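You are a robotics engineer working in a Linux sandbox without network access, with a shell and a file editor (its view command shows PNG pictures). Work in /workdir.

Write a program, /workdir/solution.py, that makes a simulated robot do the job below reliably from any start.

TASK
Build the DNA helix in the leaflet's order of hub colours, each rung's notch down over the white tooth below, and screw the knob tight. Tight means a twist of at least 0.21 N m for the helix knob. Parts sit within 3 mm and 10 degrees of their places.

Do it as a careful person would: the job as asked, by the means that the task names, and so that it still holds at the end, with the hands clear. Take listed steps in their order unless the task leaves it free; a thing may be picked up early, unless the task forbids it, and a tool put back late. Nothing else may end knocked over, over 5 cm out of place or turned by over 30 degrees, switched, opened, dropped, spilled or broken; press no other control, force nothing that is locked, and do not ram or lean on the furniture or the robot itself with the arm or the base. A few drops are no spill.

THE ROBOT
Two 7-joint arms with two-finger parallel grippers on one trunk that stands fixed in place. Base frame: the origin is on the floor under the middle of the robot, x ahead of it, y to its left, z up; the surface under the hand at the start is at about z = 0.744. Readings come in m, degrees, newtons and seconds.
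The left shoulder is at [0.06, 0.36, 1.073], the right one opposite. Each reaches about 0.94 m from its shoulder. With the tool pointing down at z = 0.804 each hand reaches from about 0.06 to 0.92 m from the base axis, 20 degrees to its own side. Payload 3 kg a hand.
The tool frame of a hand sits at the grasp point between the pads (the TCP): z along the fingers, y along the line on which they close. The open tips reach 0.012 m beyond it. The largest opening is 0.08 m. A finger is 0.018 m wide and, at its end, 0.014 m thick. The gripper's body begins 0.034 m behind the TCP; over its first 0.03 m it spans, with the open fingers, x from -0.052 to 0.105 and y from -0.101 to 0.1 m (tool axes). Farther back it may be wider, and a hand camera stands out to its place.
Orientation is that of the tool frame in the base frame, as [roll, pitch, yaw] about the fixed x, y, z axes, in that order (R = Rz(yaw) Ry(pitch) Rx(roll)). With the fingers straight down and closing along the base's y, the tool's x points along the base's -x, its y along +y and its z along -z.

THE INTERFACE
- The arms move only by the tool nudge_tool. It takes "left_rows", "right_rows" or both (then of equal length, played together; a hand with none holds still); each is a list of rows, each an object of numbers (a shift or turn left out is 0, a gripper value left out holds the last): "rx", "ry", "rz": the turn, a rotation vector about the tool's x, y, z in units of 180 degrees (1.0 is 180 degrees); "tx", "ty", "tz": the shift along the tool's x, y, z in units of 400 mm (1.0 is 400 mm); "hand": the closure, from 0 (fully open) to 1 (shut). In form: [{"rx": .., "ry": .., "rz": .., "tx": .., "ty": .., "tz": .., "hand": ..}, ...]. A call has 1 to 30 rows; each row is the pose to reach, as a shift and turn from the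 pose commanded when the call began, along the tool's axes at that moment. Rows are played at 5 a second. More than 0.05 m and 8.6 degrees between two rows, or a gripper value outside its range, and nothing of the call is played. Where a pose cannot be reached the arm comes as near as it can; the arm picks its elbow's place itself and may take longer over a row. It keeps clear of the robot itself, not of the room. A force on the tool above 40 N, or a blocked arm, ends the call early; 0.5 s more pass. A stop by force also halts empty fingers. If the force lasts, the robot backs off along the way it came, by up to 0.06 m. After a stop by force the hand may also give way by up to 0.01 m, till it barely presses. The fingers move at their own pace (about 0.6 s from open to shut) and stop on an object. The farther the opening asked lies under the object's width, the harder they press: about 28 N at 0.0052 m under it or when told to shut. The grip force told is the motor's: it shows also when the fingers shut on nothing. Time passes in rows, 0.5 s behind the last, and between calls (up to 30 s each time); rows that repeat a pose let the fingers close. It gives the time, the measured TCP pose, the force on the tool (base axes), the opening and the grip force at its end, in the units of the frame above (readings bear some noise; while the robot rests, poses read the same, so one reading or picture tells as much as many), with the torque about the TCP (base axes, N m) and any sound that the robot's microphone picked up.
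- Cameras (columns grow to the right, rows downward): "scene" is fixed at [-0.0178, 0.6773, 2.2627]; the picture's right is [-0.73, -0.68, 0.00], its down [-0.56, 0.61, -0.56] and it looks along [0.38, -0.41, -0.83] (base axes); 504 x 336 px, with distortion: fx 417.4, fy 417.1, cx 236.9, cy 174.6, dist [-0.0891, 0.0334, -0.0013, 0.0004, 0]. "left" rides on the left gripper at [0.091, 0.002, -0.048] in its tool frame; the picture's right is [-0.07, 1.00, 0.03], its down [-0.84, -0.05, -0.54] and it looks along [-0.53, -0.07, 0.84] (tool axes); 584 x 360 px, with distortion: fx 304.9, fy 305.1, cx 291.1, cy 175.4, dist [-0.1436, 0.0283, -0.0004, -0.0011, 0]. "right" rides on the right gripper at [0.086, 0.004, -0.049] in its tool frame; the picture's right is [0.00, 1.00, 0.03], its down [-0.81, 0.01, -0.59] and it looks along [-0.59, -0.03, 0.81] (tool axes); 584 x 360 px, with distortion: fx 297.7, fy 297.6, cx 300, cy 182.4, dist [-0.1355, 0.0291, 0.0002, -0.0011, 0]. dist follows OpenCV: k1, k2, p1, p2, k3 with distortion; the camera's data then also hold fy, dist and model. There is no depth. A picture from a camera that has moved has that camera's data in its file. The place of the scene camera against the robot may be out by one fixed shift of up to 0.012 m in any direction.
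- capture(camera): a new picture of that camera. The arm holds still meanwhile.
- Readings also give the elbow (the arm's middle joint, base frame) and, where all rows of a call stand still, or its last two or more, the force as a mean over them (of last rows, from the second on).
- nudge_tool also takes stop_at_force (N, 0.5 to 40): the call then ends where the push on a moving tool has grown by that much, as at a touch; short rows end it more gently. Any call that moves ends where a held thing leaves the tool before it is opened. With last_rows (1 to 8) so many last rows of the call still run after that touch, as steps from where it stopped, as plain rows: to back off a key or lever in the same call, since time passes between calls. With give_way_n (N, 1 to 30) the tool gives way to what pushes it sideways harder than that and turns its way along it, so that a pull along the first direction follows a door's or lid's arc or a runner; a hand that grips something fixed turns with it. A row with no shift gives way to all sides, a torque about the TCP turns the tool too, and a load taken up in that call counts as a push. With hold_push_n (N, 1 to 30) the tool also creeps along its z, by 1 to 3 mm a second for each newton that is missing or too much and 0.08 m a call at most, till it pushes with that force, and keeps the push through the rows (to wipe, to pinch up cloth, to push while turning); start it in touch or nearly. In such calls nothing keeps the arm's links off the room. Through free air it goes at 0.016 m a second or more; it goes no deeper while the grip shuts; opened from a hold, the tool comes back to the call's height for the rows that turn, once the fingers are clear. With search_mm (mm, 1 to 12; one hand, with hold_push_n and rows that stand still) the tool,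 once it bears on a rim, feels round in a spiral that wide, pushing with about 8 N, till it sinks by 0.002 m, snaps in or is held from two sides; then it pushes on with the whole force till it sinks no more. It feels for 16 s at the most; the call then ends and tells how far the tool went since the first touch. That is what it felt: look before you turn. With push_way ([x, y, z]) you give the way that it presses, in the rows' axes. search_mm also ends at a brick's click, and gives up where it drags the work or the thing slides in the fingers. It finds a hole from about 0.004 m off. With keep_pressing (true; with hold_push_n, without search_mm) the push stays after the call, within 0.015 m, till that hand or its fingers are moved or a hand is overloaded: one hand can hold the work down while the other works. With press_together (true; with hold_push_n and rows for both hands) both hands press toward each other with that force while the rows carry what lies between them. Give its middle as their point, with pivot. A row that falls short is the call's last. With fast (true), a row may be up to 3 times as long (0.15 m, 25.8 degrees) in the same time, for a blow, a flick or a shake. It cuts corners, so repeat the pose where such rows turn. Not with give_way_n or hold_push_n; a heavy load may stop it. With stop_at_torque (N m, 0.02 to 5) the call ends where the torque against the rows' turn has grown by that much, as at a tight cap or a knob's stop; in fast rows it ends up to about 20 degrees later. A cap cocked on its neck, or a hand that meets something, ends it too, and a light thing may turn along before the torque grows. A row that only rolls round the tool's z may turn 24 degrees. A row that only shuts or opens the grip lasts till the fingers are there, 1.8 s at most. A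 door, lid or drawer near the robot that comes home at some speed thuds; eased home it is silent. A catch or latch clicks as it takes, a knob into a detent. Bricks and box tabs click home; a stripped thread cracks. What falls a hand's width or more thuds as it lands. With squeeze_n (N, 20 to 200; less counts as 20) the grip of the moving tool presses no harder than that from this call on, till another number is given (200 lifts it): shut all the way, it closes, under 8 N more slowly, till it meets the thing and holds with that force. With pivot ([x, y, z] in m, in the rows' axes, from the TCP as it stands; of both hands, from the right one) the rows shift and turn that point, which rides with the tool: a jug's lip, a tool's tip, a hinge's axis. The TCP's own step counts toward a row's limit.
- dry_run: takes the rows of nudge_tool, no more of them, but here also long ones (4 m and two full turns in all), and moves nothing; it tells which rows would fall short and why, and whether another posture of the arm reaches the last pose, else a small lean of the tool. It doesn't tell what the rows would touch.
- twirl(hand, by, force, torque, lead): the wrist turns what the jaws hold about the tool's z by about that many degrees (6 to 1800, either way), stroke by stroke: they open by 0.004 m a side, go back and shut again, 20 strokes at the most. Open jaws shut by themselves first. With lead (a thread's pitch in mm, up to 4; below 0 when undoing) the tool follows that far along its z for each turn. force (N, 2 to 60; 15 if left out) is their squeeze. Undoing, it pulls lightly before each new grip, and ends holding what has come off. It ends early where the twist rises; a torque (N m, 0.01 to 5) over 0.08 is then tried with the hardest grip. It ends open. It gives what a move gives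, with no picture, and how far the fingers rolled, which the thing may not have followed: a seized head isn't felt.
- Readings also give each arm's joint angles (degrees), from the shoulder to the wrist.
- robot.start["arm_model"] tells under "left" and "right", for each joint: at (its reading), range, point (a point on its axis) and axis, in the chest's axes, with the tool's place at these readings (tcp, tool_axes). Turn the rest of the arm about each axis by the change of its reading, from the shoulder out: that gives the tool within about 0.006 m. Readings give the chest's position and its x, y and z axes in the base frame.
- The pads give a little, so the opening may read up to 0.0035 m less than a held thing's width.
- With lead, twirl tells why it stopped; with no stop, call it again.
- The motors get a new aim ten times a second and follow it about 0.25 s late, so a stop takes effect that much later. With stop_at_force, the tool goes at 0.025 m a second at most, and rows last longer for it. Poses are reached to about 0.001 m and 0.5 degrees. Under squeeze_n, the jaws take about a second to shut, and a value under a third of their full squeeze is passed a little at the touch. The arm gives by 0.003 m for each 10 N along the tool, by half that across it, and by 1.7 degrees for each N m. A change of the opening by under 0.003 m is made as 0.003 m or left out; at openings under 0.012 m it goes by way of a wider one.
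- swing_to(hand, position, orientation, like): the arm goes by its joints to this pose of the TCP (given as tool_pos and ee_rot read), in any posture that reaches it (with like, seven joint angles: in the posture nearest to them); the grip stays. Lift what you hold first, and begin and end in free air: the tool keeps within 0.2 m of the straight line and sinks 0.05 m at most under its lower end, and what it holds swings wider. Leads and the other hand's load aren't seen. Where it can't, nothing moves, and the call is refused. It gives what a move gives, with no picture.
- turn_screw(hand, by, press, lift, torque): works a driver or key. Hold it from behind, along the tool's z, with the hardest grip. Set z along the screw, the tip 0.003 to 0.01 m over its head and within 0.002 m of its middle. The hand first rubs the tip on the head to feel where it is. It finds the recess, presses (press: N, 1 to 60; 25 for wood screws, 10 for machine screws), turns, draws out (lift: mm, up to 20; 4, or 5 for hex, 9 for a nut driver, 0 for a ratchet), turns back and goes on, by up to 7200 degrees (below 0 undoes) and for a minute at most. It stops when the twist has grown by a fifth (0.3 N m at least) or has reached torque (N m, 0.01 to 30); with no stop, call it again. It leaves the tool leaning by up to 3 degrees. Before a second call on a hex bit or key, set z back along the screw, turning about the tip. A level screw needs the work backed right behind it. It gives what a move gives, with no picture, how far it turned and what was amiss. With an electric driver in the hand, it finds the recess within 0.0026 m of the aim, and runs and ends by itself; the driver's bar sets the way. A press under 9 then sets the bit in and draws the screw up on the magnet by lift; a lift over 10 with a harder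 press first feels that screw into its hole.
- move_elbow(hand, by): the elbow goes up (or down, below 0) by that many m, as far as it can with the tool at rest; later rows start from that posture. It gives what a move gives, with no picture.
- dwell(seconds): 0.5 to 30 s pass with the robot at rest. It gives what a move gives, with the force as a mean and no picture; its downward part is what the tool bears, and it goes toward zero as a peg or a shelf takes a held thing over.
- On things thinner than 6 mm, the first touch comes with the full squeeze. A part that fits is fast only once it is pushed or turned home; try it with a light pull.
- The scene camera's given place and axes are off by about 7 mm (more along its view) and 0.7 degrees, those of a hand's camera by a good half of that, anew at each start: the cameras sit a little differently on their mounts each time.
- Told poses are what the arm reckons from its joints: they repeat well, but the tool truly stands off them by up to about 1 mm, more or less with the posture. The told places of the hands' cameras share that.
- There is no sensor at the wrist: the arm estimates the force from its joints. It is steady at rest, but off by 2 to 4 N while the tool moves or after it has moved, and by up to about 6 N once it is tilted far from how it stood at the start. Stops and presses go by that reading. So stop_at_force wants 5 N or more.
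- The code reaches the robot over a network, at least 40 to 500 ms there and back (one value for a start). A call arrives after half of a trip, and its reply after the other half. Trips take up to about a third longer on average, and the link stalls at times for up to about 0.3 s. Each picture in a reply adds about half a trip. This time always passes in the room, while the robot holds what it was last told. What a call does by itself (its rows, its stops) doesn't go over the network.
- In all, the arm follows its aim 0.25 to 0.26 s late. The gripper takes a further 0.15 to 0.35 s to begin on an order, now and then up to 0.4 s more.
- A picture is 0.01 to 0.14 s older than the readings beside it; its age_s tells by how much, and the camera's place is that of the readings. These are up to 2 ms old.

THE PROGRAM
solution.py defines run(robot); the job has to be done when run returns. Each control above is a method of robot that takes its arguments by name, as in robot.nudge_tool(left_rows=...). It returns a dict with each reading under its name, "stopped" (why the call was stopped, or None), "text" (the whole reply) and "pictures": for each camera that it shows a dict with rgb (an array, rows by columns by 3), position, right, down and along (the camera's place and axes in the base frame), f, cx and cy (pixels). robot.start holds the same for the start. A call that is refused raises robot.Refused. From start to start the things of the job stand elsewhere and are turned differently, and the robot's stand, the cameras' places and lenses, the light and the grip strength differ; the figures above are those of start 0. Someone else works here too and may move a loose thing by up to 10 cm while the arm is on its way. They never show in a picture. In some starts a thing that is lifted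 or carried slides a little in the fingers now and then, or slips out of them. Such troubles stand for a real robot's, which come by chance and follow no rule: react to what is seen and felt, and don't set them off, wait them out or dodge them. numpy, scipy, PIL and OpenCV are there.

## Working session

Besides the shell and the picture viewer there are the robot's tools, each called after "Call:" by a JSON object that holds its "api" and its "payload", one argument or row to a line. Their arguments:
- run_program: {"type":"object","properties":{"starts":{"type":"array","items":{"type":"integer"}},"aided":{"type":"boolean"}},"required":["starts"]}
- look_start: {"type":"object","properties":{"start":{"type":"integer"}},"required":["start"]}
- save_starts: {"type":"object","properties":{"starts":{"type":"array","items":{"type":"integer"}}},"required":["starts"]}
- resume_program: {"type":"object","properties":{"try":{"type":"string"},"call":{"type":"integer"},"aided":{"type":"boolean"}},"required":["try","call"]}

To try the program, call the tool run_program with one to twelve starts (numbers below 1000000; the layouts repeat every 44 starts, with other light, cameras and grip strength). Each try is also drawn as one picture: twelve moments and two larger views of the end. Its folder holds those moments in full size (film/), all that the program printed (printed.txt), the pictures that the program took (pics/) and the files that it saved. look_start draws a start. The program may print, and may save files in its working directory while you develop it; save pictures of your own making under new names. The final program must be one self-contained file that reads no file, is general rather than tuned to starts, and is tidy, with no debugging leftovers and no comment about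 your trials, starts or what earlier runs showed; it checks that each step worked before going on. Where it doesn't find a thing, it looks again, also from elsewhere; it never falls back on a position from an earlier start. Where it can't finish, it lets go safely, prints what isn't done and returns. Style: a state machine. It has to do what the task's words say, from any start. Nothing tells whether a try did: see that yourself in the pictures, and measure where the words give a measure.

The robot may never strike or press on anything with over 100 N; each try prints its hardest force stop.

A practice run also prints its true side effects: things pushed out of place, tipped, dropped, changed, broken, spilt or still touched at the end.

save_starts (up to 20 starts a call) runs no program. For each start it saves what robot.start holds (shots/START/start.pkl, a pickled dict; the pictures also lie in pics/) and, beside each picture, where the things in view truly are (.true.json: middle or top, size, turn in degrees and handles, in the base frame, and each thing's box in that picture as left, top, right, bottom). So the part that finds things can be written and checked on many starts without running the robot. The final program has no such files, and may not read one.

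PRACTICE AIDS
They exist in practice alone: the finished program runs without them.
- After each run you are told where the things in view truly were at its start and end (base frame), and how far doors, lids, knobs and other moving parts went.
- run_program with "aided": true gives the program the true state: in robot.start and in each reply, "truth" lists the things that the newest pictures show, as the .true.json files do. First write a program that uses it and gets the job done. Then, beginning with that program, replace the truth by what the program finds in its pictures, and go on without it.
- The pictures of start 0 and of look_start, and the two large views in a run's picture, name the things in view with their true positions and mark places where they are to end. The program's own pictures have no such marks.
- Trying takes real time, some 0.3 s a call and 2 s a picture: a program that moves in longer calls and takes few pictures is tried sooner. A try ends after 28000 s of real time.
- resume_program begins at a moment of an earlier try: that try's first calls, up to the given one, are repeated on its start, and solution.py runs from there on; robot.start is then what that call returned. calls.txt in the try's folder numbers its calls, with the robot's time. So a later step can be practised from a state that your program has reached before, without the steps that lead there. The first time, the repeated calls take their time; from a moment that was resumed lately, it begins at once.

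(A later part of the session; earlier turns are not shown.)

```bash
cd /workdir; ls; wc -l src/*.py; ls runs | tail -30; cat mk.sh
```

```text
__pycache__
base.py
dev.py
e1.py
ed.py
ev.sh
jam.py
lg.py
lp.sh
mk.sh
mont.py
off.py
pics
res.py
runs
sh.sh
shots
sj.sh
solution.py
src
start0
summ.py
tmp
tools.py
up.py
vt.py
   200 src/p1_geometry.py
   637 src/p2_vision.py
   518 src/p3_motion.py
  1083 src/p4_job.py
  2438 total
047_start5475
047_start5523
047_start5571
047_start5619
047_start5667
047_start5715
047_start5763
047_start5798
048_start5798
049_start100
049_start12
049_start144
049_start18
049_start34
049_start41
049_start4881
049_start56
049_start5798
050_start12
050_start14
050_start144
050_start22
050_start24
050_start34
050_start38
050_start41
050_start42
050_start5283
050_start6
050_start8
#!/bin/bash
# mk.sh [dev] : builds solution.py
cd /workdir; cat src/p1_*.py src/p2_*.py src/p3_*.py src/p4_*.py > solution.py
if [ "$1" = dev ]; then cat dev.py >> solution.py; [ -n "$2" ] && cat "$2" >> solution.py; fi
python -m py_compile solution.py && wc -l solution.py
```

```bash
cd /workdir; cat src/p4_job.py
```

```text
# ---------------------------------------------------------------------------- moving about
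ABOVE = 0.05
MARGINS = (0.0013, 0.0003, -0.001)


class Crew:
    """The two arms in the room: routes, viewpoints, picking up and putting down."""

    def __init__(self, robot):
        readings = dict(robot.start)
        self.arms = [Arm(robot, readings, side) for side in ("left", "right")]
        self.room = Room()
        self.missed_at, self.lost_at = [], None

    def other(self, arm):
        return self.arms[arm is self.arms[0]]

    def nearest_first(self, p):
        return sorted(self.arms, key=lambda arm: gap(arm.shoulder, p))

    def forward(self):
        """The bearing from the table's front edge to its back."""
        return bearing(self.room.sheet.R[:, 0]) if self.room.sheet else 0.0

    def bare_spots(self):
        """Places on the table in front of the leaflet, the best first: roomy, near the stand,
        within both arms' easy reach, and well off the table's edge."""
        stand = self.room.stand.p
        sheet = self.room.sheet or placed(stand + (0.32, 0.0, HEADER_HEIGHT))
        spots = sheet(level_grid(np.array([-0.45, 0.0, -HEADER_HEIGHT]), 0.16, 0.28, 0.04))
        spots = [spot for spot in map(self.room.ground, spots.reshape(-1, 3))
                 if spot[2] == self.room.table]
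        obstacles = self.room.obstacles()

        def merit(spot):
            room = obstacles.distance(np.array([spot, spot + UP * 0.01])).min()
            nearest, farthest = sorted(gap(spot, arm.shoulder) for arm in self.arms)
            edgewards = max(-sheet.inverse()(spot)[0] - 0.53, 0.0)
            return (4 * min(room, 0.1) - gap(spot, stand) - 6 * edgewards
                    - 3 * max(farthest - 0.68, 0.0) - max(0.5 - nearest, 0.0))

        return sorted(spots, key=merit, reverse=True)

    def route(self, arm, goal):
        """The cheapest free way to the goal by way of a few raised poses; None if there is none.
        With a load, height costs more. The wrist may pass straight only on an upright stretch,
        and from an end that has no room to spare the way has to lead outwards."""
        obstacles, start, load = self.room.obstacles(), arm.aim, arm.load()
        ends = min(obstacles.clearance(arm, pose, arm.opening, load) for pose in (start, goal))
        wanted = min(0.015, ends - 0.001)
        apart = min(0.04, arm.apart(start, self.other(arm)) - 0.002)
        spare = min(0.0, arm.spare_reach(start)) - 0.004
        front = self.room.stand.p - heading(self.forward()) * 0.22 if self.room.stand else goal.p
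        vias = [start, goal, Pose(front, (start.yaw + goal.yaw) / 2, (start.tilt + goal.tilt) / 2)]
        for end in (start, goal):
            vias += [end.shifted(unit(arm.shoulder - end.p) * 0.12), replace(end, tilt=0.0)]
        nodes = [goal] + [via.at_height(self.room.table + height) for via in vias
                          for height in (0.07, 0.14, 0.25, 0.33)]

        def passable(pose):
            aside = min(gap(pose.p, start.p), gap(pose.p, goal.p))
            needed = max(wanted, min(wanted + 0.2 * aside, 0.002))
            return (arm.reaches(pose, spare, -np.inf if aside < 1e-6 else EASY_BEND - 2.0)
                    and arm.apart(pose, self.other(arm)) >= apart
                    and obstacles.clearance(arm, pose, arm.opening, load) >= needed)

        queue, done, serial = [(0.0, 0, 0.0, [start])], set(), count(1)
        while queue:
            _, _, cost, path = heappop(queue)
            here = path[-1]
            if here in done:
                continue
            if len(path) > 1 and not all(map(passable, path[-2].towards(here, 0.015, 7))):
                continue
            if here is goal:
                return path[1:]
            done.add(here)
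            for node in nodes:
                height = (here.p[2] + node.p[2]) / 2 - self.room.table
                toll = 1 + 10 * height * arm.holds()
                more = cost + 0.02 + np.linalg.norm(node.p - here.p) * toll
                heappush(queue, (more + np.linalg.norm(goal.p - node.p), next(serial), more,
                                 path + [node]))
        return None

    def follow_route(self, arm, goal, within):
        other = self.other(arm)
        path = self.route(arm, goal)
        if path is None and other.held is None and other.miss(self.parking(other)) > 0.02:
            back = self.route(other, self.parking(other))
            if back:
                other.move(*back, within=0.01)
                path = self.route(arm, goal)
        if path is None:
            raise Trouble(f"no free way for the {arm.side} hand")
        arm.move(*path, step=0.04 if arm.held is None else 0.025, within=within)

    def travel(self, arm, goal, within=0.004):
        other = self.other(arm)
        if other.held is None and arm.held is None and arm.apart(goal, other) < 0.08:
            self.park(other)
        try:
            self.follow_route(arm, goal, within)
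        except Stuck:
            self.untangle(arm)
            self.follow_route(arm, goal, within)
        arm.raise_elbow()

    def parking(self, arm):
        return Pose(np.array([0.38, 0.45 * arm.sign, self.room.table + 0.33]), 0.0)

    def park(self, arm):
        if arm.miss(self.parking(arm)) > 0.02:
            self.travel(arm, self.parking(arm), within=0.01)
        if arm.wound_up():
            self.untangle(arm)

    def untangle(self, arm):
        """Lifts the stiff arm from the shoulder till it is over everything, and swings it home."""
        parking, out = self.parking(arm), arm.aim.p - arm.shoulder
        lift = max(parking.p[2] - arm.aim.p[2], 0.0)
        swing = Rotation.from_rotvec(unit(np.cross(out, UP)) * 1.5 * lift / np.linalg.norm(out))
        high = Frame(swing.as_matrix() @ arm.aim.frame.R, arm.aim.p + UP * lift)
        self.follow_route(arm, Pose.of(high, arm.aim.yaw), within=0.06)
        arm.swing(parking)

    def vantages(self, arm, target, stances):
        """Yields those of the stances (distance, yaw, tilt) that the arm can take, as poses
        from which nothing stands before the target."""
        obstacles = self.room.obstacles()
        for distance, yaw, tilt in stances:
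            pose = arm.facing(target, distance, yaw, tilt)
            eye = pose.frame(arm.mount.p)
            sight = np.linspace(eye, target + unit(eye - target) * 0.09, 25)
            if (arm.reaches(pose, 0.01) and abs(eye[1] - self.room.stand.p[1]) < 0.52
                    and obstacles.clearance(arm, pose, OPEN) > 0.02
                    and obstacles.distance(sight).min() > 0.004):
                yield pose

    def look(self, arm, target, distances, turn=0.0, tilts=(0.0, 12.0, 25.0)):
        """Takes the camera to a good place, looking about this far round from straight out
        of the shoulder, and returns its shot; None if there is no such place."""
        yaw = bearing(target - arm.shoulder) + turn
        stances = [(distance, yaw + more, tilt) for more in (0, -20, 20) for distance in distances
                   for tilt in tilts]
        pose = next(self.vantages(arm, target, stances), None)
        if pose is None:
            return None
        self.travel(arm, pose)
        self.open_hand(arm)
        return arm.snap()

    def open_hand(self, arm):
        if arm.opening != OPEN:
            arm.spread(OPEN)

    def can_grip(self, arm, grip, thing, obstacles, margin=MARGINS[0]):
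        """Whether the hand can come straight down to this grip, and go up again. A pose that
        has failed is not tried twice."""
        pose = arm.unwound(grip.on(thing))
        tips = pose.p[2] - np.abs(pose.frame.R[2]) @ (0.009, 0.0, 0.012)
        other = self.other(arm)
        return (tips > self.room.table and arm.reaches(pose, 0.002)
                and all(pose.frame.offset(failed.frame) > 0.005 for failed in arm.failed_poses)
                and all(obstacles.clearance(arm, pose.shifted(UP * rise), grip.opening) > margin
                        for rise in (0.0, 0.012, 0.025, ABOVE))
                and not self.room.wall_between(pose, grip.opening)
                and arm.apart(pose, other, self.parking(other)) > 0.07)

    def missed_before(self, place):
        """Whether a last look has missed a thing here that was then found here after all."""
        return any(np.linalg.norm(place - missed) < 0.003 for missed in self.missed_at)

    def still_there(self, arm, thing):
        """A last look before the grip. It cannot judge a rung that lies askew."""
        if thing.roll or self.missed_before(thing.p):
            return True
        fit = fit_thing([arm.view()], parts_of(thing), placed(thing.p, thing.yaw),
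                        flat_spread(0.003, 3.0))
        if fit.seen > 40 and (fit.support < 0.25 or gap(fit.frame.p, thing.p) > 0.005):
            self.missed_at.append(thing.p)
            return False
        return True

    def pick_up(self, arm, grip, thing):
        """Grips the thing, draws it from under the stack if need be, and lifts it. False if it
        is no longer where it was seen. The pose counts as failed until the fingers hold."""
        pose = arm.unwound(grip.on(thing))
        arm.failed_poses.append(pose)
        arm.spread(grip.opening)
        self.travel(arm, pose.shifted(UP * ABOVE), within=0.001)
        if not self.still_there(arm, thing):
            arm.failed_poses.pop()
            return False
        arm.move(pose.shifted(UP * 0.026), within=0.001)
        if arm.feel_to(pose) or arm.aim.p[2] - pose.p[2] < 0.0025:
            arm.spread(0.0)
            arm.held, arm.grip = thing, grip
        if not arm.holds():
            self.let_go(arm, grip.opening)
            return False
        arm.failed_poses.pop()
        self.room.remove(thing)
        outwards = heading(bearing(thing.p - self.room.stand.p)) * self.room.overhang(thing)
        if outwards.any():
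            arm.feel_to(arm.aim.shifted(outwards + UP * 0.005))
        arm.move(arm.aim.shifted(UP * ABOVE), step=0.012)
        self.check_hold(arm)
        return True

    def check_hold(self, arm):
        if not arm.holds():
            raise Trouble(f"the {arm.side} hand lost its load")

    def let_go(self, arm, opening):
        arm.spread(opening)
        arm.held = arm.grip = None
        arm.move(arm.aim.shifted(UP * ABOVE), step=0.012)

    def can_lay(self, arm, grip, thing, obstacles):
        return (obstacles.around(thing).min() > 0.028
                and arm.reaches(arm.unwound(grip.on(thing)), 0.015)
                and self.can_grip(arm, grip, thing, obstacles))

    def put_down(self, arm, target):
        """Lays the held thing down as the target says."""
        pose = arm.unwound(arm.grip.on(target))
        self.travel(arm, pose.shifted(UP * ABOVE))
        self.check_hold(arm)
        arm.move(pose.shifted(UP * 0.015), step=0.012)
        arm.feel_to(pose, step=0.0015, force=6.0)
        self.let_go(arm, arm.grip.opening)
        self.room.add(target)

    def layings(self, arm, grip, thing, obstacles, spots=None):
        """Yields ways for the thing to lie on the bare table that suit this grip, best first."""
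        for spot, turn in product(self.bare_spots()[:spots], sorted(range(-125, 126, 25), key=abs)):
            yaw = bearing(spot - arm.shoulder) + turn - grip.local.yaw
            target = replace(thing, p=spot, yaw=yaw)
            if self.can_lay(arm, grip, target, obstacles):
                yield target

    def slide_clear(self, thing):
        """Draws a thing that no grip gets at a little way towards free room and the nearer arm,
        under a light press of the shut fingers."""
        arm, obstacles = self.nearest_first(thing.p)[0], self.room.obstacles(without=thing)

        def at(shift):
            return replace(thing, p=thing.p + shift)

        def merit(shift):
            room = np.minimum(obstacles.around(at(shift)), 0.025)
            return room.min() + room.mean() - 0.4 * max(gap(at(shift).p, arm.shoulder), 0.78)

        tightest = min(obstacles.around(thing).min(), cloud_of(thing)[0, 3]) - 0.0005
        shifts = [shift for shift in np.vstack([heading(YAWS[::4]) * way for way in (0.012, 0.03)])
                  if all(obstacles.around(at(shift * share)).min() > tightest
                         for share in (0.25, 0.5, 0.75, 1.0))]
        for shift, touch in product(sorted(shifts, key=merit, reverse=True)[:8], touches(thing)):
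            if all(self.can_grip(arm, touch, way, obstacles) for way in (thing, at(shift))):
                pose = arm.unwound(touch.on(thing))
                arm.spread(0.0)
                self.travel(arm, pose.shifted(UP * ABOVE))
                arm.move(pose.shifted(UP * 0.012), step=0.012)
                arm.feel_to(pose, step=0.0015, force=6.0)
                arm.play([arm.aim] * 5 + arm.aim.towards(arm.aim.shifted(shift), 0.002, 1.0),
                         hold_push_n=6.0, push_way=(-UP @ pose.frame.R).tolist())
                arm.resume()
                arm.move(arm.aim.shifted(UP * ABOVE), step=0.012)
                return

    def rise(self, arm):
        """Takes the hand straight up till it and its load are clear of everything; an empty one
        goes higher than the rod, wherever that may stand now. A load that has caught on
        something is let down again and left there."""
        obstacles, start = self.room.obstacles(), arm.aim
        least = 0.0 if arm.held else max(self.room.table + ROD_TOP + 0.035 - start.p[2], 0.0)
        for rise in np.arange(least, 0.3, 0.01):
            pose = start.shifted(UP * rise)
            if obstacles.clearance(arm, pose, arm.opening, arm.load()) > 0.012:
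                break
        free = arm.feel_to(pose, step=0.005) and arm.reading("wrist_force")[2] > -9.0
        if arm.held and not free:
            arm.feel_to(start)
            self.let_go(arm, arm.grip.opening)

    def empty_hands(self):
        """Gets both hands clear, and lays what they hold on the table."""
        for arm in self.arms:
            arm.resume()
            if arm.held and not arm.holds():
                arm.spread(arm.grip.opening)
                arm.held = arm.grip = None
                self.lost_at = arm.aim.p
            self.rise(arm)
        for arm in self.arms:
            if arm.held:
                self.park(self.other(arm))
                target = next(self.layings(arm, arm.grip, arm.held, self.room.obstacles()), None)
                if target is None:
                    raise Trouble("there is no free place on the table")
                self.put_down(arm, target)


# ---------------------------------------------------------------------------- the job
HOVER = 0.008
PROUD, ASKEW, SLACK = 0.0017, 3.5, 3.0
TRUST = 0.7
AIMS = (-0.0003, 0.0007, -0.0012)
TIGHT, SURELY_TIGHT = 0.21, 0.3
OVER_TOOTH, NEARLY_DOWN = 0.0035, 0.0022
PATIENCE = 120
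SEARCH = sorted(product(range(-4, 5), range(-2, 3)), key=lambda xy: xy[0] ** 2 + 3 * xy[1] ** 2)
< truncated lines 316-784 >
...    room.stand.p, self.stand_measured = foot, False
        self.let_go(arm, 0.03)
        self.patience -= 8
        return State.SURVEY

    # ---- bringing a part down the rod
    def sight_rod(self, view):
        """The level direction across this view, and how far the rod shows off its place."""
        room = self.room
        across, offset = rod_offset(view, room.stand.p, self.goal.p[2] - room.table + 0.006)
        self.check_stand(view, rod_shows=offset is not None)
        return across, offset or 0.0

    def sight_held(self, view):
        """The held part's frame in the other hand's view, if it still sits well in the fingers."""
        placer = self.placer
        self.check_hold(placer)
        expected = placer.held_frame()
        fit = fit_thing([view], parts_of(placer.held), expected,
                        (0.004, 0.0002, 0.003, 0.3, 4.0, 0.3), placer.fingers(0.001))
        slide = expected.inverse() @ fit.frame
        if fit.support < 0.35 or np.abs(slide.p).max() > 0.004 or slide.R[2, 2] < np.cos(0.09):
            raise Trouble(f"the {placer.held.name} has slid in the fingers")
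        return fit.frame

    def levelled(self, pose, held):
        """The pose, tilted about the hub so that a rung that has tipped in the fingers comes
        level. A cocked rung jams on the rod."""
        placer, sag = self.placer, np.degrees(held.R[:, 2] @ heading(pose.yaw))
        if abs(sag) < 1.6 or not self.goal.colour:
            return pose
        local = Pose.of(held.inverse() @ placer.tool(), placer.grip.local.yaw)
        placer.grip = replace(placer.grip, local=local)
        hub = local.frame.inverse()(UP * HUB_HEIGHT / 2)
        level = replace(pose, tilt=max(pose.tilt + sag, THREADING_TILT - 2.5))
        return level.shifted(pose.frame(hub) - level.frame(hub))

    def align(self):
        """Brings the held part over the rod, going by both hands' cameras. After a false start
        it aims a little farther or shorter."""
        placer, watcher, goal = self.placer, self.other(self.placer), self.goal
        hover = self.hover(placer, placer.grip, goal)
        self.travel(placer, hover.shifted(UP * 0.02))
        placer.move(hover, step=0.01, within=0.001)
        self.check_hold(placer)
        posts = islice(self.watch_posts(placer, placer.grip, goal), 12)
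        vantage = next((pose for _, pose in posts if self.route(watcher, pose)), None)
        if vantage is None:
            raise Trouble(f"the {watcher.side} hand gets no view of the rod")
        self.travel(watcher, vantage)
        shot = watcher.snap()
        held = self.sight_held(watcher.develop(shot))
        side, side_offset = self.sight_rod(watcher.develop(shot, placer.fingers(0.001)))
        load = moved(parts_of(placer.held), placer.held_frame())
        front, front_offset = self.sight_rod(placer.view(load))
        offset = np.linalg.solve(np.array([side, front, UP]), (side_offset, front_offset, 0.0))
        beyond = heading(hover.yaw) * AIMS[self.false_starts % len(AIMS)]
        entry = self.levelled(hover, held).shifted(TRUST * (goal.p + offset - held.p) + beyond)
        self.entry = entry.at_height(self.hover(placer, placer.grip, goal).p[2])
        return State.THREAD

    def feel_in(self, start, depth, spacing, tries):
        """Takes the held part down by this depth, trying places round the start till it goes,
        or till the rod holds it back. The knob may meet its thread a little sooner."""
        placer = self.placer
        for step in SEARCH[:tries]:
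            over = start.shifted(turned(start.yaw) @ (*step, 0.0) * spacing)
            placer.move(over, step=0.005)
            self.check_hold(placer)
            if (placer.feel_to(over.shifted(-UP * depth), step=0.0012, force=6.0)
                    or not self.goal.colour and start.p[2] - placer.aim.p[2] > depth - 0.004
                    or not placer.feel_to(placer.aim.at_height(start.p[2]))):
                return True
        return False

    def thread(self):
        """Feels for the rod's tip with the held part, leads the part down, and lets go. A rung
        that catches on the tip may turn in the fingers unfelt, so the other hand looks at it. It
        also has to pass the shoulder under the rod's thread."""
        placer, goal = self.placer, self.goal
        depth = THREAD_LENGTH - (0.004 if goal.colour else 0.009)
        self.false_starts += 1
        sunk = self.feel_in(self.entry, HOVER + depth, 0.0015, 33)
        held = self.sight_held(self.other(placer).view())
        if not sunk or self.room.table + ROD_TOP - held.p[2] < depth - 0.0065:
            self.stand_measured = False
            raise Trouble(f"the {goal.name} did not go on to the rod")
        self.false_starts = 0
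        placer.move(self.levelled(placer.aim, held))
        if goal.colour and self.feel_in(placer.aim, 0.009, 0.001, 11):
            sink = goal.p[2] - placer.held_frame().p[2]
            seated = replace(placer.aim, p=placer.tool().p + UP * sink)
            placer.feel_to(seated.shifted(UP * 0.008), step=0.005)
            placer.feel_to(seated, step=0.001, force=6.0)
            self.led_home = placer.holds() and placer.miss(seated) < 0.002
        placer.spread(placer.grip.opening)
        placer.held = placer.grip = None
        placer.move(placer.aim.backed_off(0.075), step=0.012, within=0.02)
        placer.resume()
        return State.CHECK_RUNG if goal.colour else State.CHECK_KNOB

    def check_rung(self):
        """Makes sure that the newest rung sits down over the tooth. One glance will do for a
        rung that was led all the way on to another one. A rung that stays askew after it was
        turned shows where the tooth truly is."""
        room, goal = self.room, self.place_of(len(self.room.stack))
        glance, self.led_home, rung = self.led_home and room.stack, False, None
        if glance:
            self.open_hand(self.placer)
            fit = fit_threaded([self.placer.view()], goal, room.stand.p)
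            if fit.support > 0.4 and fit.seen > 40 and fit.frame.p[2] - goal.p[2] < PROUD:
                rung = goal
        room.rod_taken = True
        rung = rung or find_threaded(self.views_of(goal.p), goal, room.stand.p)
        if rung is None:
            return self.not_on_rod(goal)
        turn = wrap(rung.yaw - goal.yaw)
        if rung.p[2] - goal.p[2] > PROUD or abs(turn) > (3 * ASKEW if self.misfit else ASKEW):
            self.misfit = rung
            return State.RESEAT
        room.stand.yaw += turn - np.clip(turn, -ASKEW, ASKEW)
        room.stack.append(goal)
        room.rod_taken = self.wary = False
        self.misfit, self.patience = None, PATIENCE
        return State.FETCH

    def not_on_rod(self, goal):
        """The stand may have been moved, so this is believed only right after a survey."""
        if self.came_from not in (State.SURVEY, State.MEASURE_STAND, State.CLEAR_TIP):
            raise Trouble(f"the {goal.name} is not to be seen on the rod")
        if goal.colour and self.came_from is not State.CLEAR_TIP:
            return State.CLEAR_TIP
        self.room.rod_taken = False
        return State.FETCH

    def clear_tip(self):
        """A rung that is nowhere to be seen may hang cocked on the rod's tip. The fingers go
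        down on both sides of the tip, and lightly push it on."""
        tip = self.room.stand.p + UP * ROD_TOP
        arm = self.nearest_first(tip)[0]
        pose = arm.unwound(Pose(tip, bearing(tip - arm.shoulder)))
        over = pose.shifted(UP * (HUB_HEIGHT + ABOVE))
        self.park(self.other(arm))
        arm.spread(0.014)
        self.travel(arm, over.shifted(UP * 0.02))
        arm.move(over, within=0.001)
        arm.feel_to(pose.shifted(UP * 0.003), step=0.0012, force=6.0)
        arm.move(over, step=0.012)
        return State.CHECK_RUNG

    def reseat(self):
        """Turns a rung to its place with the fingers loosely round its bar; one that rides on
        the tooth goes to and fro, for its notch to find it. Lifting would jam it on the rod."""
        rung, goal = self.misfit, self.place_of(len(self.room.stack))
        print(f"The {rung.name} does not yet sit right.")
        turn = np.clip(wrap(goal.yaw - rung.yaw), -40.0, 40.0)
        turns = [turn + np.copysign(SLACK, turn)]
        if abs(turn) < 40.0 and rung.p[2] - goal.p[2] > PROUD:
            turns = [turn + 12, turn - 12, turn + SLACK]
        ways = [rung]
        for yaw in rung.yaw + np.array(turns):
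            steps = int(abs(yaw - ways[-1].yaw) / 1.5) + 2
            ways += [replace(rung, yaw=yaw) for yaw in np.linspace(ways[-1].yaw, yaw, steps)]
        for arm, grip in product(self.nearest_first(rung.p), THREADING_GRIPS):
            poses = [arm.unwound(grip.on(way)) for way in ways]
            if all(self.can_lead(arm, grip, way, 0.002) for way in ways[::4]):
                self.park(self.other(arm))
                arm.spread(grip.opening)
                self.travel(arm, poses[0].backed_off(0.075), within=0.001)
                if arm.feel_to(poses[0]):
                    arm.spread(0.016)
                    arm.play(poses, stop_at_force=12.0)
                    arm.spread(grip.opening)
                arm.move(arm.aim.backed_off(0.075), step=0.012)
                self.patience -= 8
                return State.CHECK_RUNG
        raise Trouble(f"no hand gets at the {rung.name}")

    # ---- the knob
    def take_knob(self, turn):
        """Brings the open fingers round the knob on the rod, with this much of the wrist's
        clockwise travel in hand beyond the middle, and feels that it is there. They take it
        high up, or they might catch the top rung's tooth and drag the rungs round."""
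        goal = self.place_of(RUNG_COUNT)
        arm = self.nearest_first(goal.p)[0]
        pose = SCREWING_GRIP.on(goal).shifted(UP * (max(self.knob_gap, 0.0) + OVER_TOOTH))
        pose = replace(pose, yaw=pose.yaw - arm.twist(pose) + turn)
        self.park(self.other(arm))
        arm.spread(SCREWING_GRIP.opening)
        self.travel(arm, pose.shifted(UP * ABOVE), within=0.001)
        there = arm.feel_to(pose) and abs(arm.spread(0.0) - SCREWING_GRIP.width) < 0.0035
        arm.spread(SCREWING_GRIP.opening)
        if not there:
            raise Trouble("the fingers do not get round the knob")
        return arm, pose

    def run_down(self):
        """Spins the knob down to just short of its seat, with a light squeeze."""
        arm, pose = self.take_knob(0.0)
        left, last_joint = 360.0 * self.knob_gap / PITCH - 60.0, arm.reading("joint angles")[-1]
        while left > 45.0:
            if arm.call("twirl", hand=arm.side, by=min(left, 1440.0), lead=1000 * PITCH, force=8):
                break
            left -= max(arm.readings["fingers rolled"], 360.0)
        # The hand may end half a turn on, and only the last joint tells which way round.
        wound = arm.sign * (arm.reading("joint angles")[-1] - last_joint)
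        arm.aim = Pose.of(arm.tool(), pose.yaw + wound)
        arm.spread(SCREWING_GRIP.opening)
        arm.move(arm.aim.shifted(UP * ABOVE), pose.shifted(UP * ABOVE))
        self.patience -= 5
        return State.CHECK_KNOB

    def tighten(self):
        """One stroke with the full grip, pressing the stand on to the table. The twist is the
        wrist's torque over what it reads with open fingers, as a mean over four small turns."""
        arm, pose = self.take_knob(60.0)

        def stroke(**options):
            for _ in range(24):
                arm.play([replace(arm.aim, yaw=arm.aim.yaw - 5.0)] * 3, **options)
                yield arm.reading("torque")[2]

        idle = np.mean(list(stroke()))
        arm.move(pose, within=0.001)
        arm.spread(0.0)
        arm.play([arm.aim] * 8, hold_push_n=10.0)
        torques, twist = [], 0.0
        for torque in stroke(hold_push_n=10.0):
            torques.append(torque - idle)
            twist = max(twist, sum(torques[-4:]) / 4)
            slid_down = pose.p[2] - arm.tool().p[2] > 0.0045
            if twist >= SURELY_TIGHT or slid_down:
                break
        self.twists.append(twist)
        arm.spread(SCREWING_GRIP.opening)
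        arm.resume()
        self.let_go(arm, OPEN)
        self.patience -= 3
        return State.CHECK_KNOB

    def sight_knob(self, arm):
        """Where this hand's camera sees the knob on the rod, with the height counted from the
        top rung; None if it does not see the knob there."""
        goal, rung = self.place_of(RUNG_COUNT), self.place_of(RUNG_COUNT - 1)
        shots = [self.look(arm, goal.p, (0.22, 0.26, 0.3), turn, (35.0, 27.0, 20.0))
                 for turn in (-25.0, 25.0)]
        views = [arm.develop(shot) for shot in shots if shot]
        fits = [fit_outline(views, KNOB_PARTS, placed(goal.p + UP * lift),
                            (0.002, 0.002, 0.003, 0, 0, 0))
                for lift in (-0.002, 0.001, 0.004, 0.008, 0.012)]
        fit = max(fits, key=lambda fit: fit.support)
        if fit.support < 0.5:
            return None
        top = fit_outline(views, parts_of(rung), rung.frame, (0.001, 0.001, 0.003, 0, 0, 8.0),
                          moved(KNOB_PARTS, fit.frame), LONG_REACHES)
        seat = (top.frame if top.support > 0.4 else rung).p[2] + HUB_HEIGHT
        return fit.frame.p - UP * seat

    def check_knob(self):
        """Sees how far the knob stands over the top rung, and what it still needs. Weak fingers
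        slip before it is surely tight; then it has to prove tight in two strokes."""
        self.room.rod_taken = True
        sightings = [seen for seen in map(self.sight_knob, self.arms) if seen is not None]
        if not sightings:
            return self.not_on_rod(self.place_of(RUNG_COUNT))
        *self.room.stand.p[:2], self.knob_gap = np.mean(sightings, axis=0).tolist()
        if self.came_from is State.THREAD:
            self.patience = PATIENCE
        if self.knob_gap > NEARLY_DOWN:
            return State.RUN_DOWN
        twist = max(self.twists, default=0.0)
        if twist < SURELY_TIGHT and sum(stroke >= TIGHT for stroke in self.twists) < 2:
            return State.TIGHTEN
        for arm in self.arms:
            self.park(arm)
        print(f"The helix is built, and the knob took a twist of {twist:.2f} N m.")
        return State.DONE

    # ---- when something has gone wrong
    def recover(self):
        self.wary = True
        self.empty_hands()
        for arm in self.arms:
            self.park(arm)
        return State.SURVEY

    def give_up(self):
        try:
            self.empty_hands()
            for arm in self.arms:
                self.park(arm)
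        except Trouble as trouble:
            print(f"The hands are not clear: {trouble}")
        print(f"Not done: {RUNG_COUNT - len(self.room.stack)} rungs are still to be set, "
              "and the knob is not tight.")
        return State.DONE


def run(robot):
    Job(robot).run()
```

```bash
cd /workdir; sed -n 305,560p src/p4_job.py
```

```text
# ---------------------------------------------------------------------------- the job
HOVER = 0.008
PROUD, ASKEW, SLACK = 0.0017, 3.5, 3.0
TRUST = 0.7
AIMS = (-0.0003, 0.0007, -0.0012)
TIGHT, SURELY_TIGHT = 0.21, 0.3
OVER_TOOTH, NEARLY_DOWN = 0.0035, 0.0022
PATIENCE = 120
SEARCH = sorted(product(range(-4, 5), range(-2, 3)), key=lambda xy: xy[0] ** 2 + 3 * xy[1] ** 2)
CALIBRATION_STANCES = ((0.28, -70, -20.0), (0.28, -35, 15.0), (0.2, 0, -25.0), (0.26, 0, 22.0),
                       (0.2, 10, 0.0), (0.24, 45, -15.0), (0.2, 85, 5.0), (0.24, 120, -10.0))
Plan = namedtuple("Plan", "cost arm grip thing target")


class State(Enum):
    SURVEY = auto()
    CALIBRATE = auto()
    READ = auto()
    MEASURE_STAND = auto()
    FETCH = auto()
    DRAW_NEAR = auto()
    ALIGN = auto()
    THREAD = auto()
    CHECK_RUNG = auto()
    CLEAR_TIP = auto()
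    RESEAT = auto()
    RUN_DOWN = auto()
    TIGHTEN = auto()
    CHECK_KNOB = auto()
    RECOVER = auto()
    GIVE_UP = auto()
    DONE = auto()


class Job(Crew):
    """One method for each state; each returns the next state."""

    def __init__(self, robot):
        super().__init__(robot)
        self.calibrated = self.stand_measured = self.stand_yaw_known = False
        self.led_home = self.wary = False
        self.order = self.placer = self.goal = self.entry = self.misfit = self.came_from = None
        self.survey_shots, self.looked_in_vain, self.twists = [], [], []
        self.knob_gap = 0.0
        self.false_starts, self.patience = 0, PATIENCE

    def run(self, state=State.SURVEY):
        """Each step uses up patience, a trouble more of it; each part that is set renews it."""
        while state is not State.DONE:
            self.patience -= 1
            try:
                following = getattr(self, state.name.lower())()
            except (Trouble, ValueError, cv2.error) as trouble:
                print(f"{state.name}: {trouble}")
                self.patience -= 4
                following = State.DONE if state is State.GIVE_UP else State.RECOVER
            self.came_from, state = state, following
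            if self.patience <= 0 and state is not State.DONE:
                state = State.GIVE_UP

    # ---- looking round
    def survey(self):
        room, self.survey_shots = self.room, []
        for x, spread, yaw in ((0.6, 0.235, 0.0), (0.52, 0.15, 25.0), (0.66, 0.2, -20.0)):
            for arm in self.arms:
                for step, tilt in ((-0.04, -18.0), (0.04, -3.0)):
                    place = np.array([x + step, arm.sign * spread - 0.065, room.table + 0.375])
                    self.travel(arm, Pose(place, yaw * arm.sign, tilt))
                    self.open_hand(arm)
                    self.survey_shots.append((arm, arm.snap()))
            if self.take_stock(self.survey_shots):
                break
        if room.stand is None or not room.rungs + room.stack:
            raise Trouble("the kit is not to be seen")
        if not self.calibrated:
            return State.CALIBRATE
        if self.order is None:
            return State.READ
        if not self.stand_measured:
            return State.MEASURE_STAND
        return self.go_on()

    def go_on(self):
        """A part that is not on the table may be on the rod."""
        room = self.room
        if len(room.rungs) + len(room.stack) < RUNG_COUNT:
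            return State.CHECK_RUNG
        if len(room.stack) == RUNG_COUNT and not room.knob:
            return State.CHECK_KNOB
        room.rod_taken = False
        return State.FETCH

    def take_stock(self, shots):
        """Finds all things in these shots, and tells whether nothing is missing."""
        room, patch = self.room, self.room.patch()
        for arm in self.arms:
            arm.cast *= colour_cast([arm.develop(shot) for taker, shot in shots if taker is arm],
                                    level_grid(patch[0], 0.25, 0.4, 0.005))
        stands = find_stands([arm.develop(shot) for arm, shot in shots], patch[0], 0.25, 0.42,
                             room.stack_parts())
        if not stands:
            return False
        if room.stand is None or gap(stands[0], room.stand.p) > 0.005:
            room.stand = Thing(stands[0], room.stand.yaw if room.stand else 0.0)
            self.stand_measured = False
        views = [arm.develop(shot, room.screens()) for arm, shot in shots]
        room.trays = find_trays(views, *patch)
        room.rungs = []
        for rung in self.rungs_in(views, 0.5):
            if room.is_free(rung.p, 0.028):
                room.rungs.append(rung)
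        if self.order:
            self.add_fallen_rungs(views)
        knobs = [] if room.rod_taken and len(room.stack) == RUNG_COUNT else self.knobs_in(views)
        room.knob = Thing(min(knobs, key=self.vain_looks)) if knobs else None
        if not self.calibrated:
            return len(room.rungs) >= RUNG_COUNT - 2 and len(room.trays) == 2
        knob = room.knob is not None and not self.vain_looks(room.knob.p)
        parts = len(room.rungs) + len(room.stack) + knob + room.rod_taken
        return parts == RUNG_COUNT + 1 and len(room.trays) == 2

    def rungs_in(self, views, support):
        """The sightings of rungs in these views, the closest first."""
        sightings = [(np.linalg.norm(rung.p - view.frame.p), rung) for view in views
                     for rung in find_rungs(view, *self.room.patch(), self.room.ground, support)]
        return [rung for _, rung in sorted(sightings, key=lambda sighting: sighting[0])]

    def add_fallen_rungs(self, views):
        """A rung that is still missing may lie askew or on another one, and so fit badly."""
        room = self.room
        missing = Counter(self.order[len(room.stack) + room.rod_taken:])
        missing.subtract(rung.colour for rung in room.rungs)
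        for support in (0.45, 0.3, 0.15):
            for rung in self.rungs_in(views, support) if +missing else []:
                if (missing[rung.colour] > 0 and room.near_kit(rung.p)
                        and not self.vain_looks(rung.p) and not any(map(rung.is_like, room.rungs))):
                    room.rungs.append(rung)
                    missing[rung.colour] -= 1

    def knobs_in(self, views):
        """The places near the kit where something like the knob shows, the likeliest first."""
        room = self.room
        middle, *halves = room.patch()
        places = find_knobs(views, middle + UP * TRAY_FLOOR / 2, *halves, 0.4)
        return [room.ground(p) for p in places if room.is_free(p, 0.025) and room.near_kit(p)]

    def vain_looks(self, place):
        """How often a close look has found nothing there."""
        return sum(gap(place, spot) < 0.02 for spot in self.looked_in_vain)

    def calibrate(self):
        """Feels the table's height, and finds how the cameras sit from views of the rungs."""
        room, shots = self.room, list(self.survey_shots)
        table = self.feel_table(self.nearest_first(room.stand.p)[0])
        for thing in [room.stand, *room.trays, *room.rungs]:
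            thing.p[2] += table - room.table
        room.table = table
        for arm in self.arms:
            nearest = sorted(room.rungs, key=lambda rung: gap(rung.p, arm.shoulder))[:3]
            middle = np.mean([rung.p for rung in nearest], axis=0)
            shots += [(arm, self.look(arm, middle, (distance, distance + 0.05, distance + 0.1),
                                      turn * arm.sign, (tilt, tilt / 2)))
                      for distance, turn, tilt in CALIBRATION_STANCES]
        for _ in range(2):
            fixes = fit_mounts([
                (self.arms.index(arm), arm.develop(shot), rung) for arm, shot in shots if shot
                for rung in find_rungs(arm.develop(shot), *room.patch(), room.ground)])
            if fixes is None:
                raise Trouble("the cameras' views do not agree")
            for arm, fix in zip(self.arms, fixes):
                arm.fix = arm.fix @ fix
        self.calibrated = True
        return State.SURVEY

    def feel_table(self, arm):
        spot = self.bare_spots()[0]
        pose = arm.unwound(Pose(spot + UP * 0.012, bearing(spot - arm.shoulder)))
        arm.spread(0.02)
        self.travel(arm, pose.shifted(UP * 0.04))
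        for step in (0.002, 0.0006):
            if arm.feel_to(pose.shifted(-UP * 0.025), step, force=6.0):
                raise Trouble("the table is not to be felt")
            height = arm.tool().p[2] - 0.012
            arm.move(arm.aim.shifted(UP * 0.005))
        arm.move(pose.shifted(UP * 0.06))
        return height

    def read(self):
        room = self.room
        counts = Counter(rung.colour for rung in room.rungs)
        if counts.total() != RUNG_COUNT:
            raise Trouble(f"{counts.total()} rungs are to be seen")
        target = room.stand.p + (0.3, 0.0, HEADER_HEIGHT)
        votes = Counter()
        for attempt, arm in enumerate(np.repeat(self.nearest_first(target), 5)):
            turn = (0, 8, -8, 16, -16)[attempt % 5] - bearing(target - arm.shoulder)
            nearest = 0.3 + 0.02 * (attempt % 3) if attempt else 0.42
            shot = self.look(arm, target, np.arange(nearest, 0.62, 0.025), turn + self.forward(),
                             (32.0, 26.0, 38.0))
            header = shot and find_header(arm.develop(shot), room.stand.p)
            if not header:
                continue
            target[1] = header.p[1] - 0.05
            reading = read_header(arm.develop(shot), header, counts)
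            if reading:
                order, room.sheet = reading
                target = room.sheet((0.0, -0.05, 0.0))
                votes[order] += 1
                if 2 * votes[order] - votes.total() >= 2:
                    self.order = order
                    print("The leaflet's order:", ", ".join(order))
                    return State.SURVEY
        raise Trouble("the leaflet is not to be read")

    def measure_stand(self):
        """Finds the rod's place and the way that the topmost tooth points."""
        room, level = self.room, len(self.room.stack)
        views = self.views_of(room.seat(level))
        base = fit_outline(views, BASE_PARTS + room.stack_parts(), room.stand.frame,
                           flat_spread(0.004, 0.0), reaches=LONG_REACHES)
        fit = fit_outline(views, BASE_PARTS + ROD_PARTS, base.frame, flat_spread(0.001, 0.0))
        if fit.support < 0.3:
            raise Trouble("the stand is not where it was")
        room.stand.p = fit.frame.p
        if level == RUNG_COUNT or self.stand_yaw_known and self.go_on() is State.CHECK_RUNG:
            yaw = room.stand.yaw
        elif level == 0:
            yaw = find_tooth(views, room.stand.p)
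        else:
            top = find_threaded(views, self.place_of(level - 1), room.stand.p)
            yaw = top and top.yaw - TWIST * (level - 1)
        if yaw is None:
            raise Trouble("the topmost tooth is not to be seen")
        room.stand.yaw = yaw
        self.stand_measured = self.stand_yaw_known = True
        return self.go_on()

    def check_stand(self, view, rod_shows=True):
        """Makes sure that this view has the stand where it was, before a hand moves on near it."""
        room, seat = self.room, self.room.seat(len(self.room.stack))
        base = fit_outline([view], BASE_PARTS + room.stack_parts(), room.stand.frame,
                           flat_spread(0.002, 0.0))
        gone = not rod_shows or base.seen > 70 and base.support < 0.32
        if gone and not self.missed_before(seat):
            self.missed_at.append(seat)
            self.stand_measured = False
            raise Trouble("the stand is not where it was")

    def views_of(self, target):
        """Views of a point on the rod's axis from several sides."""
        sides, views = ((40.0, (10, 20, 0)), (-15.0, (0, 10, 20)), (-70.0, (10, 20, 0))), []
        for arm, (turn, tilts) in product(self.arms, sides):
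            shot = self.look(arm, target, (0.2, 0.23, 0.26, 0.3), turn * arm.sign, tilts)
            if shot:
```

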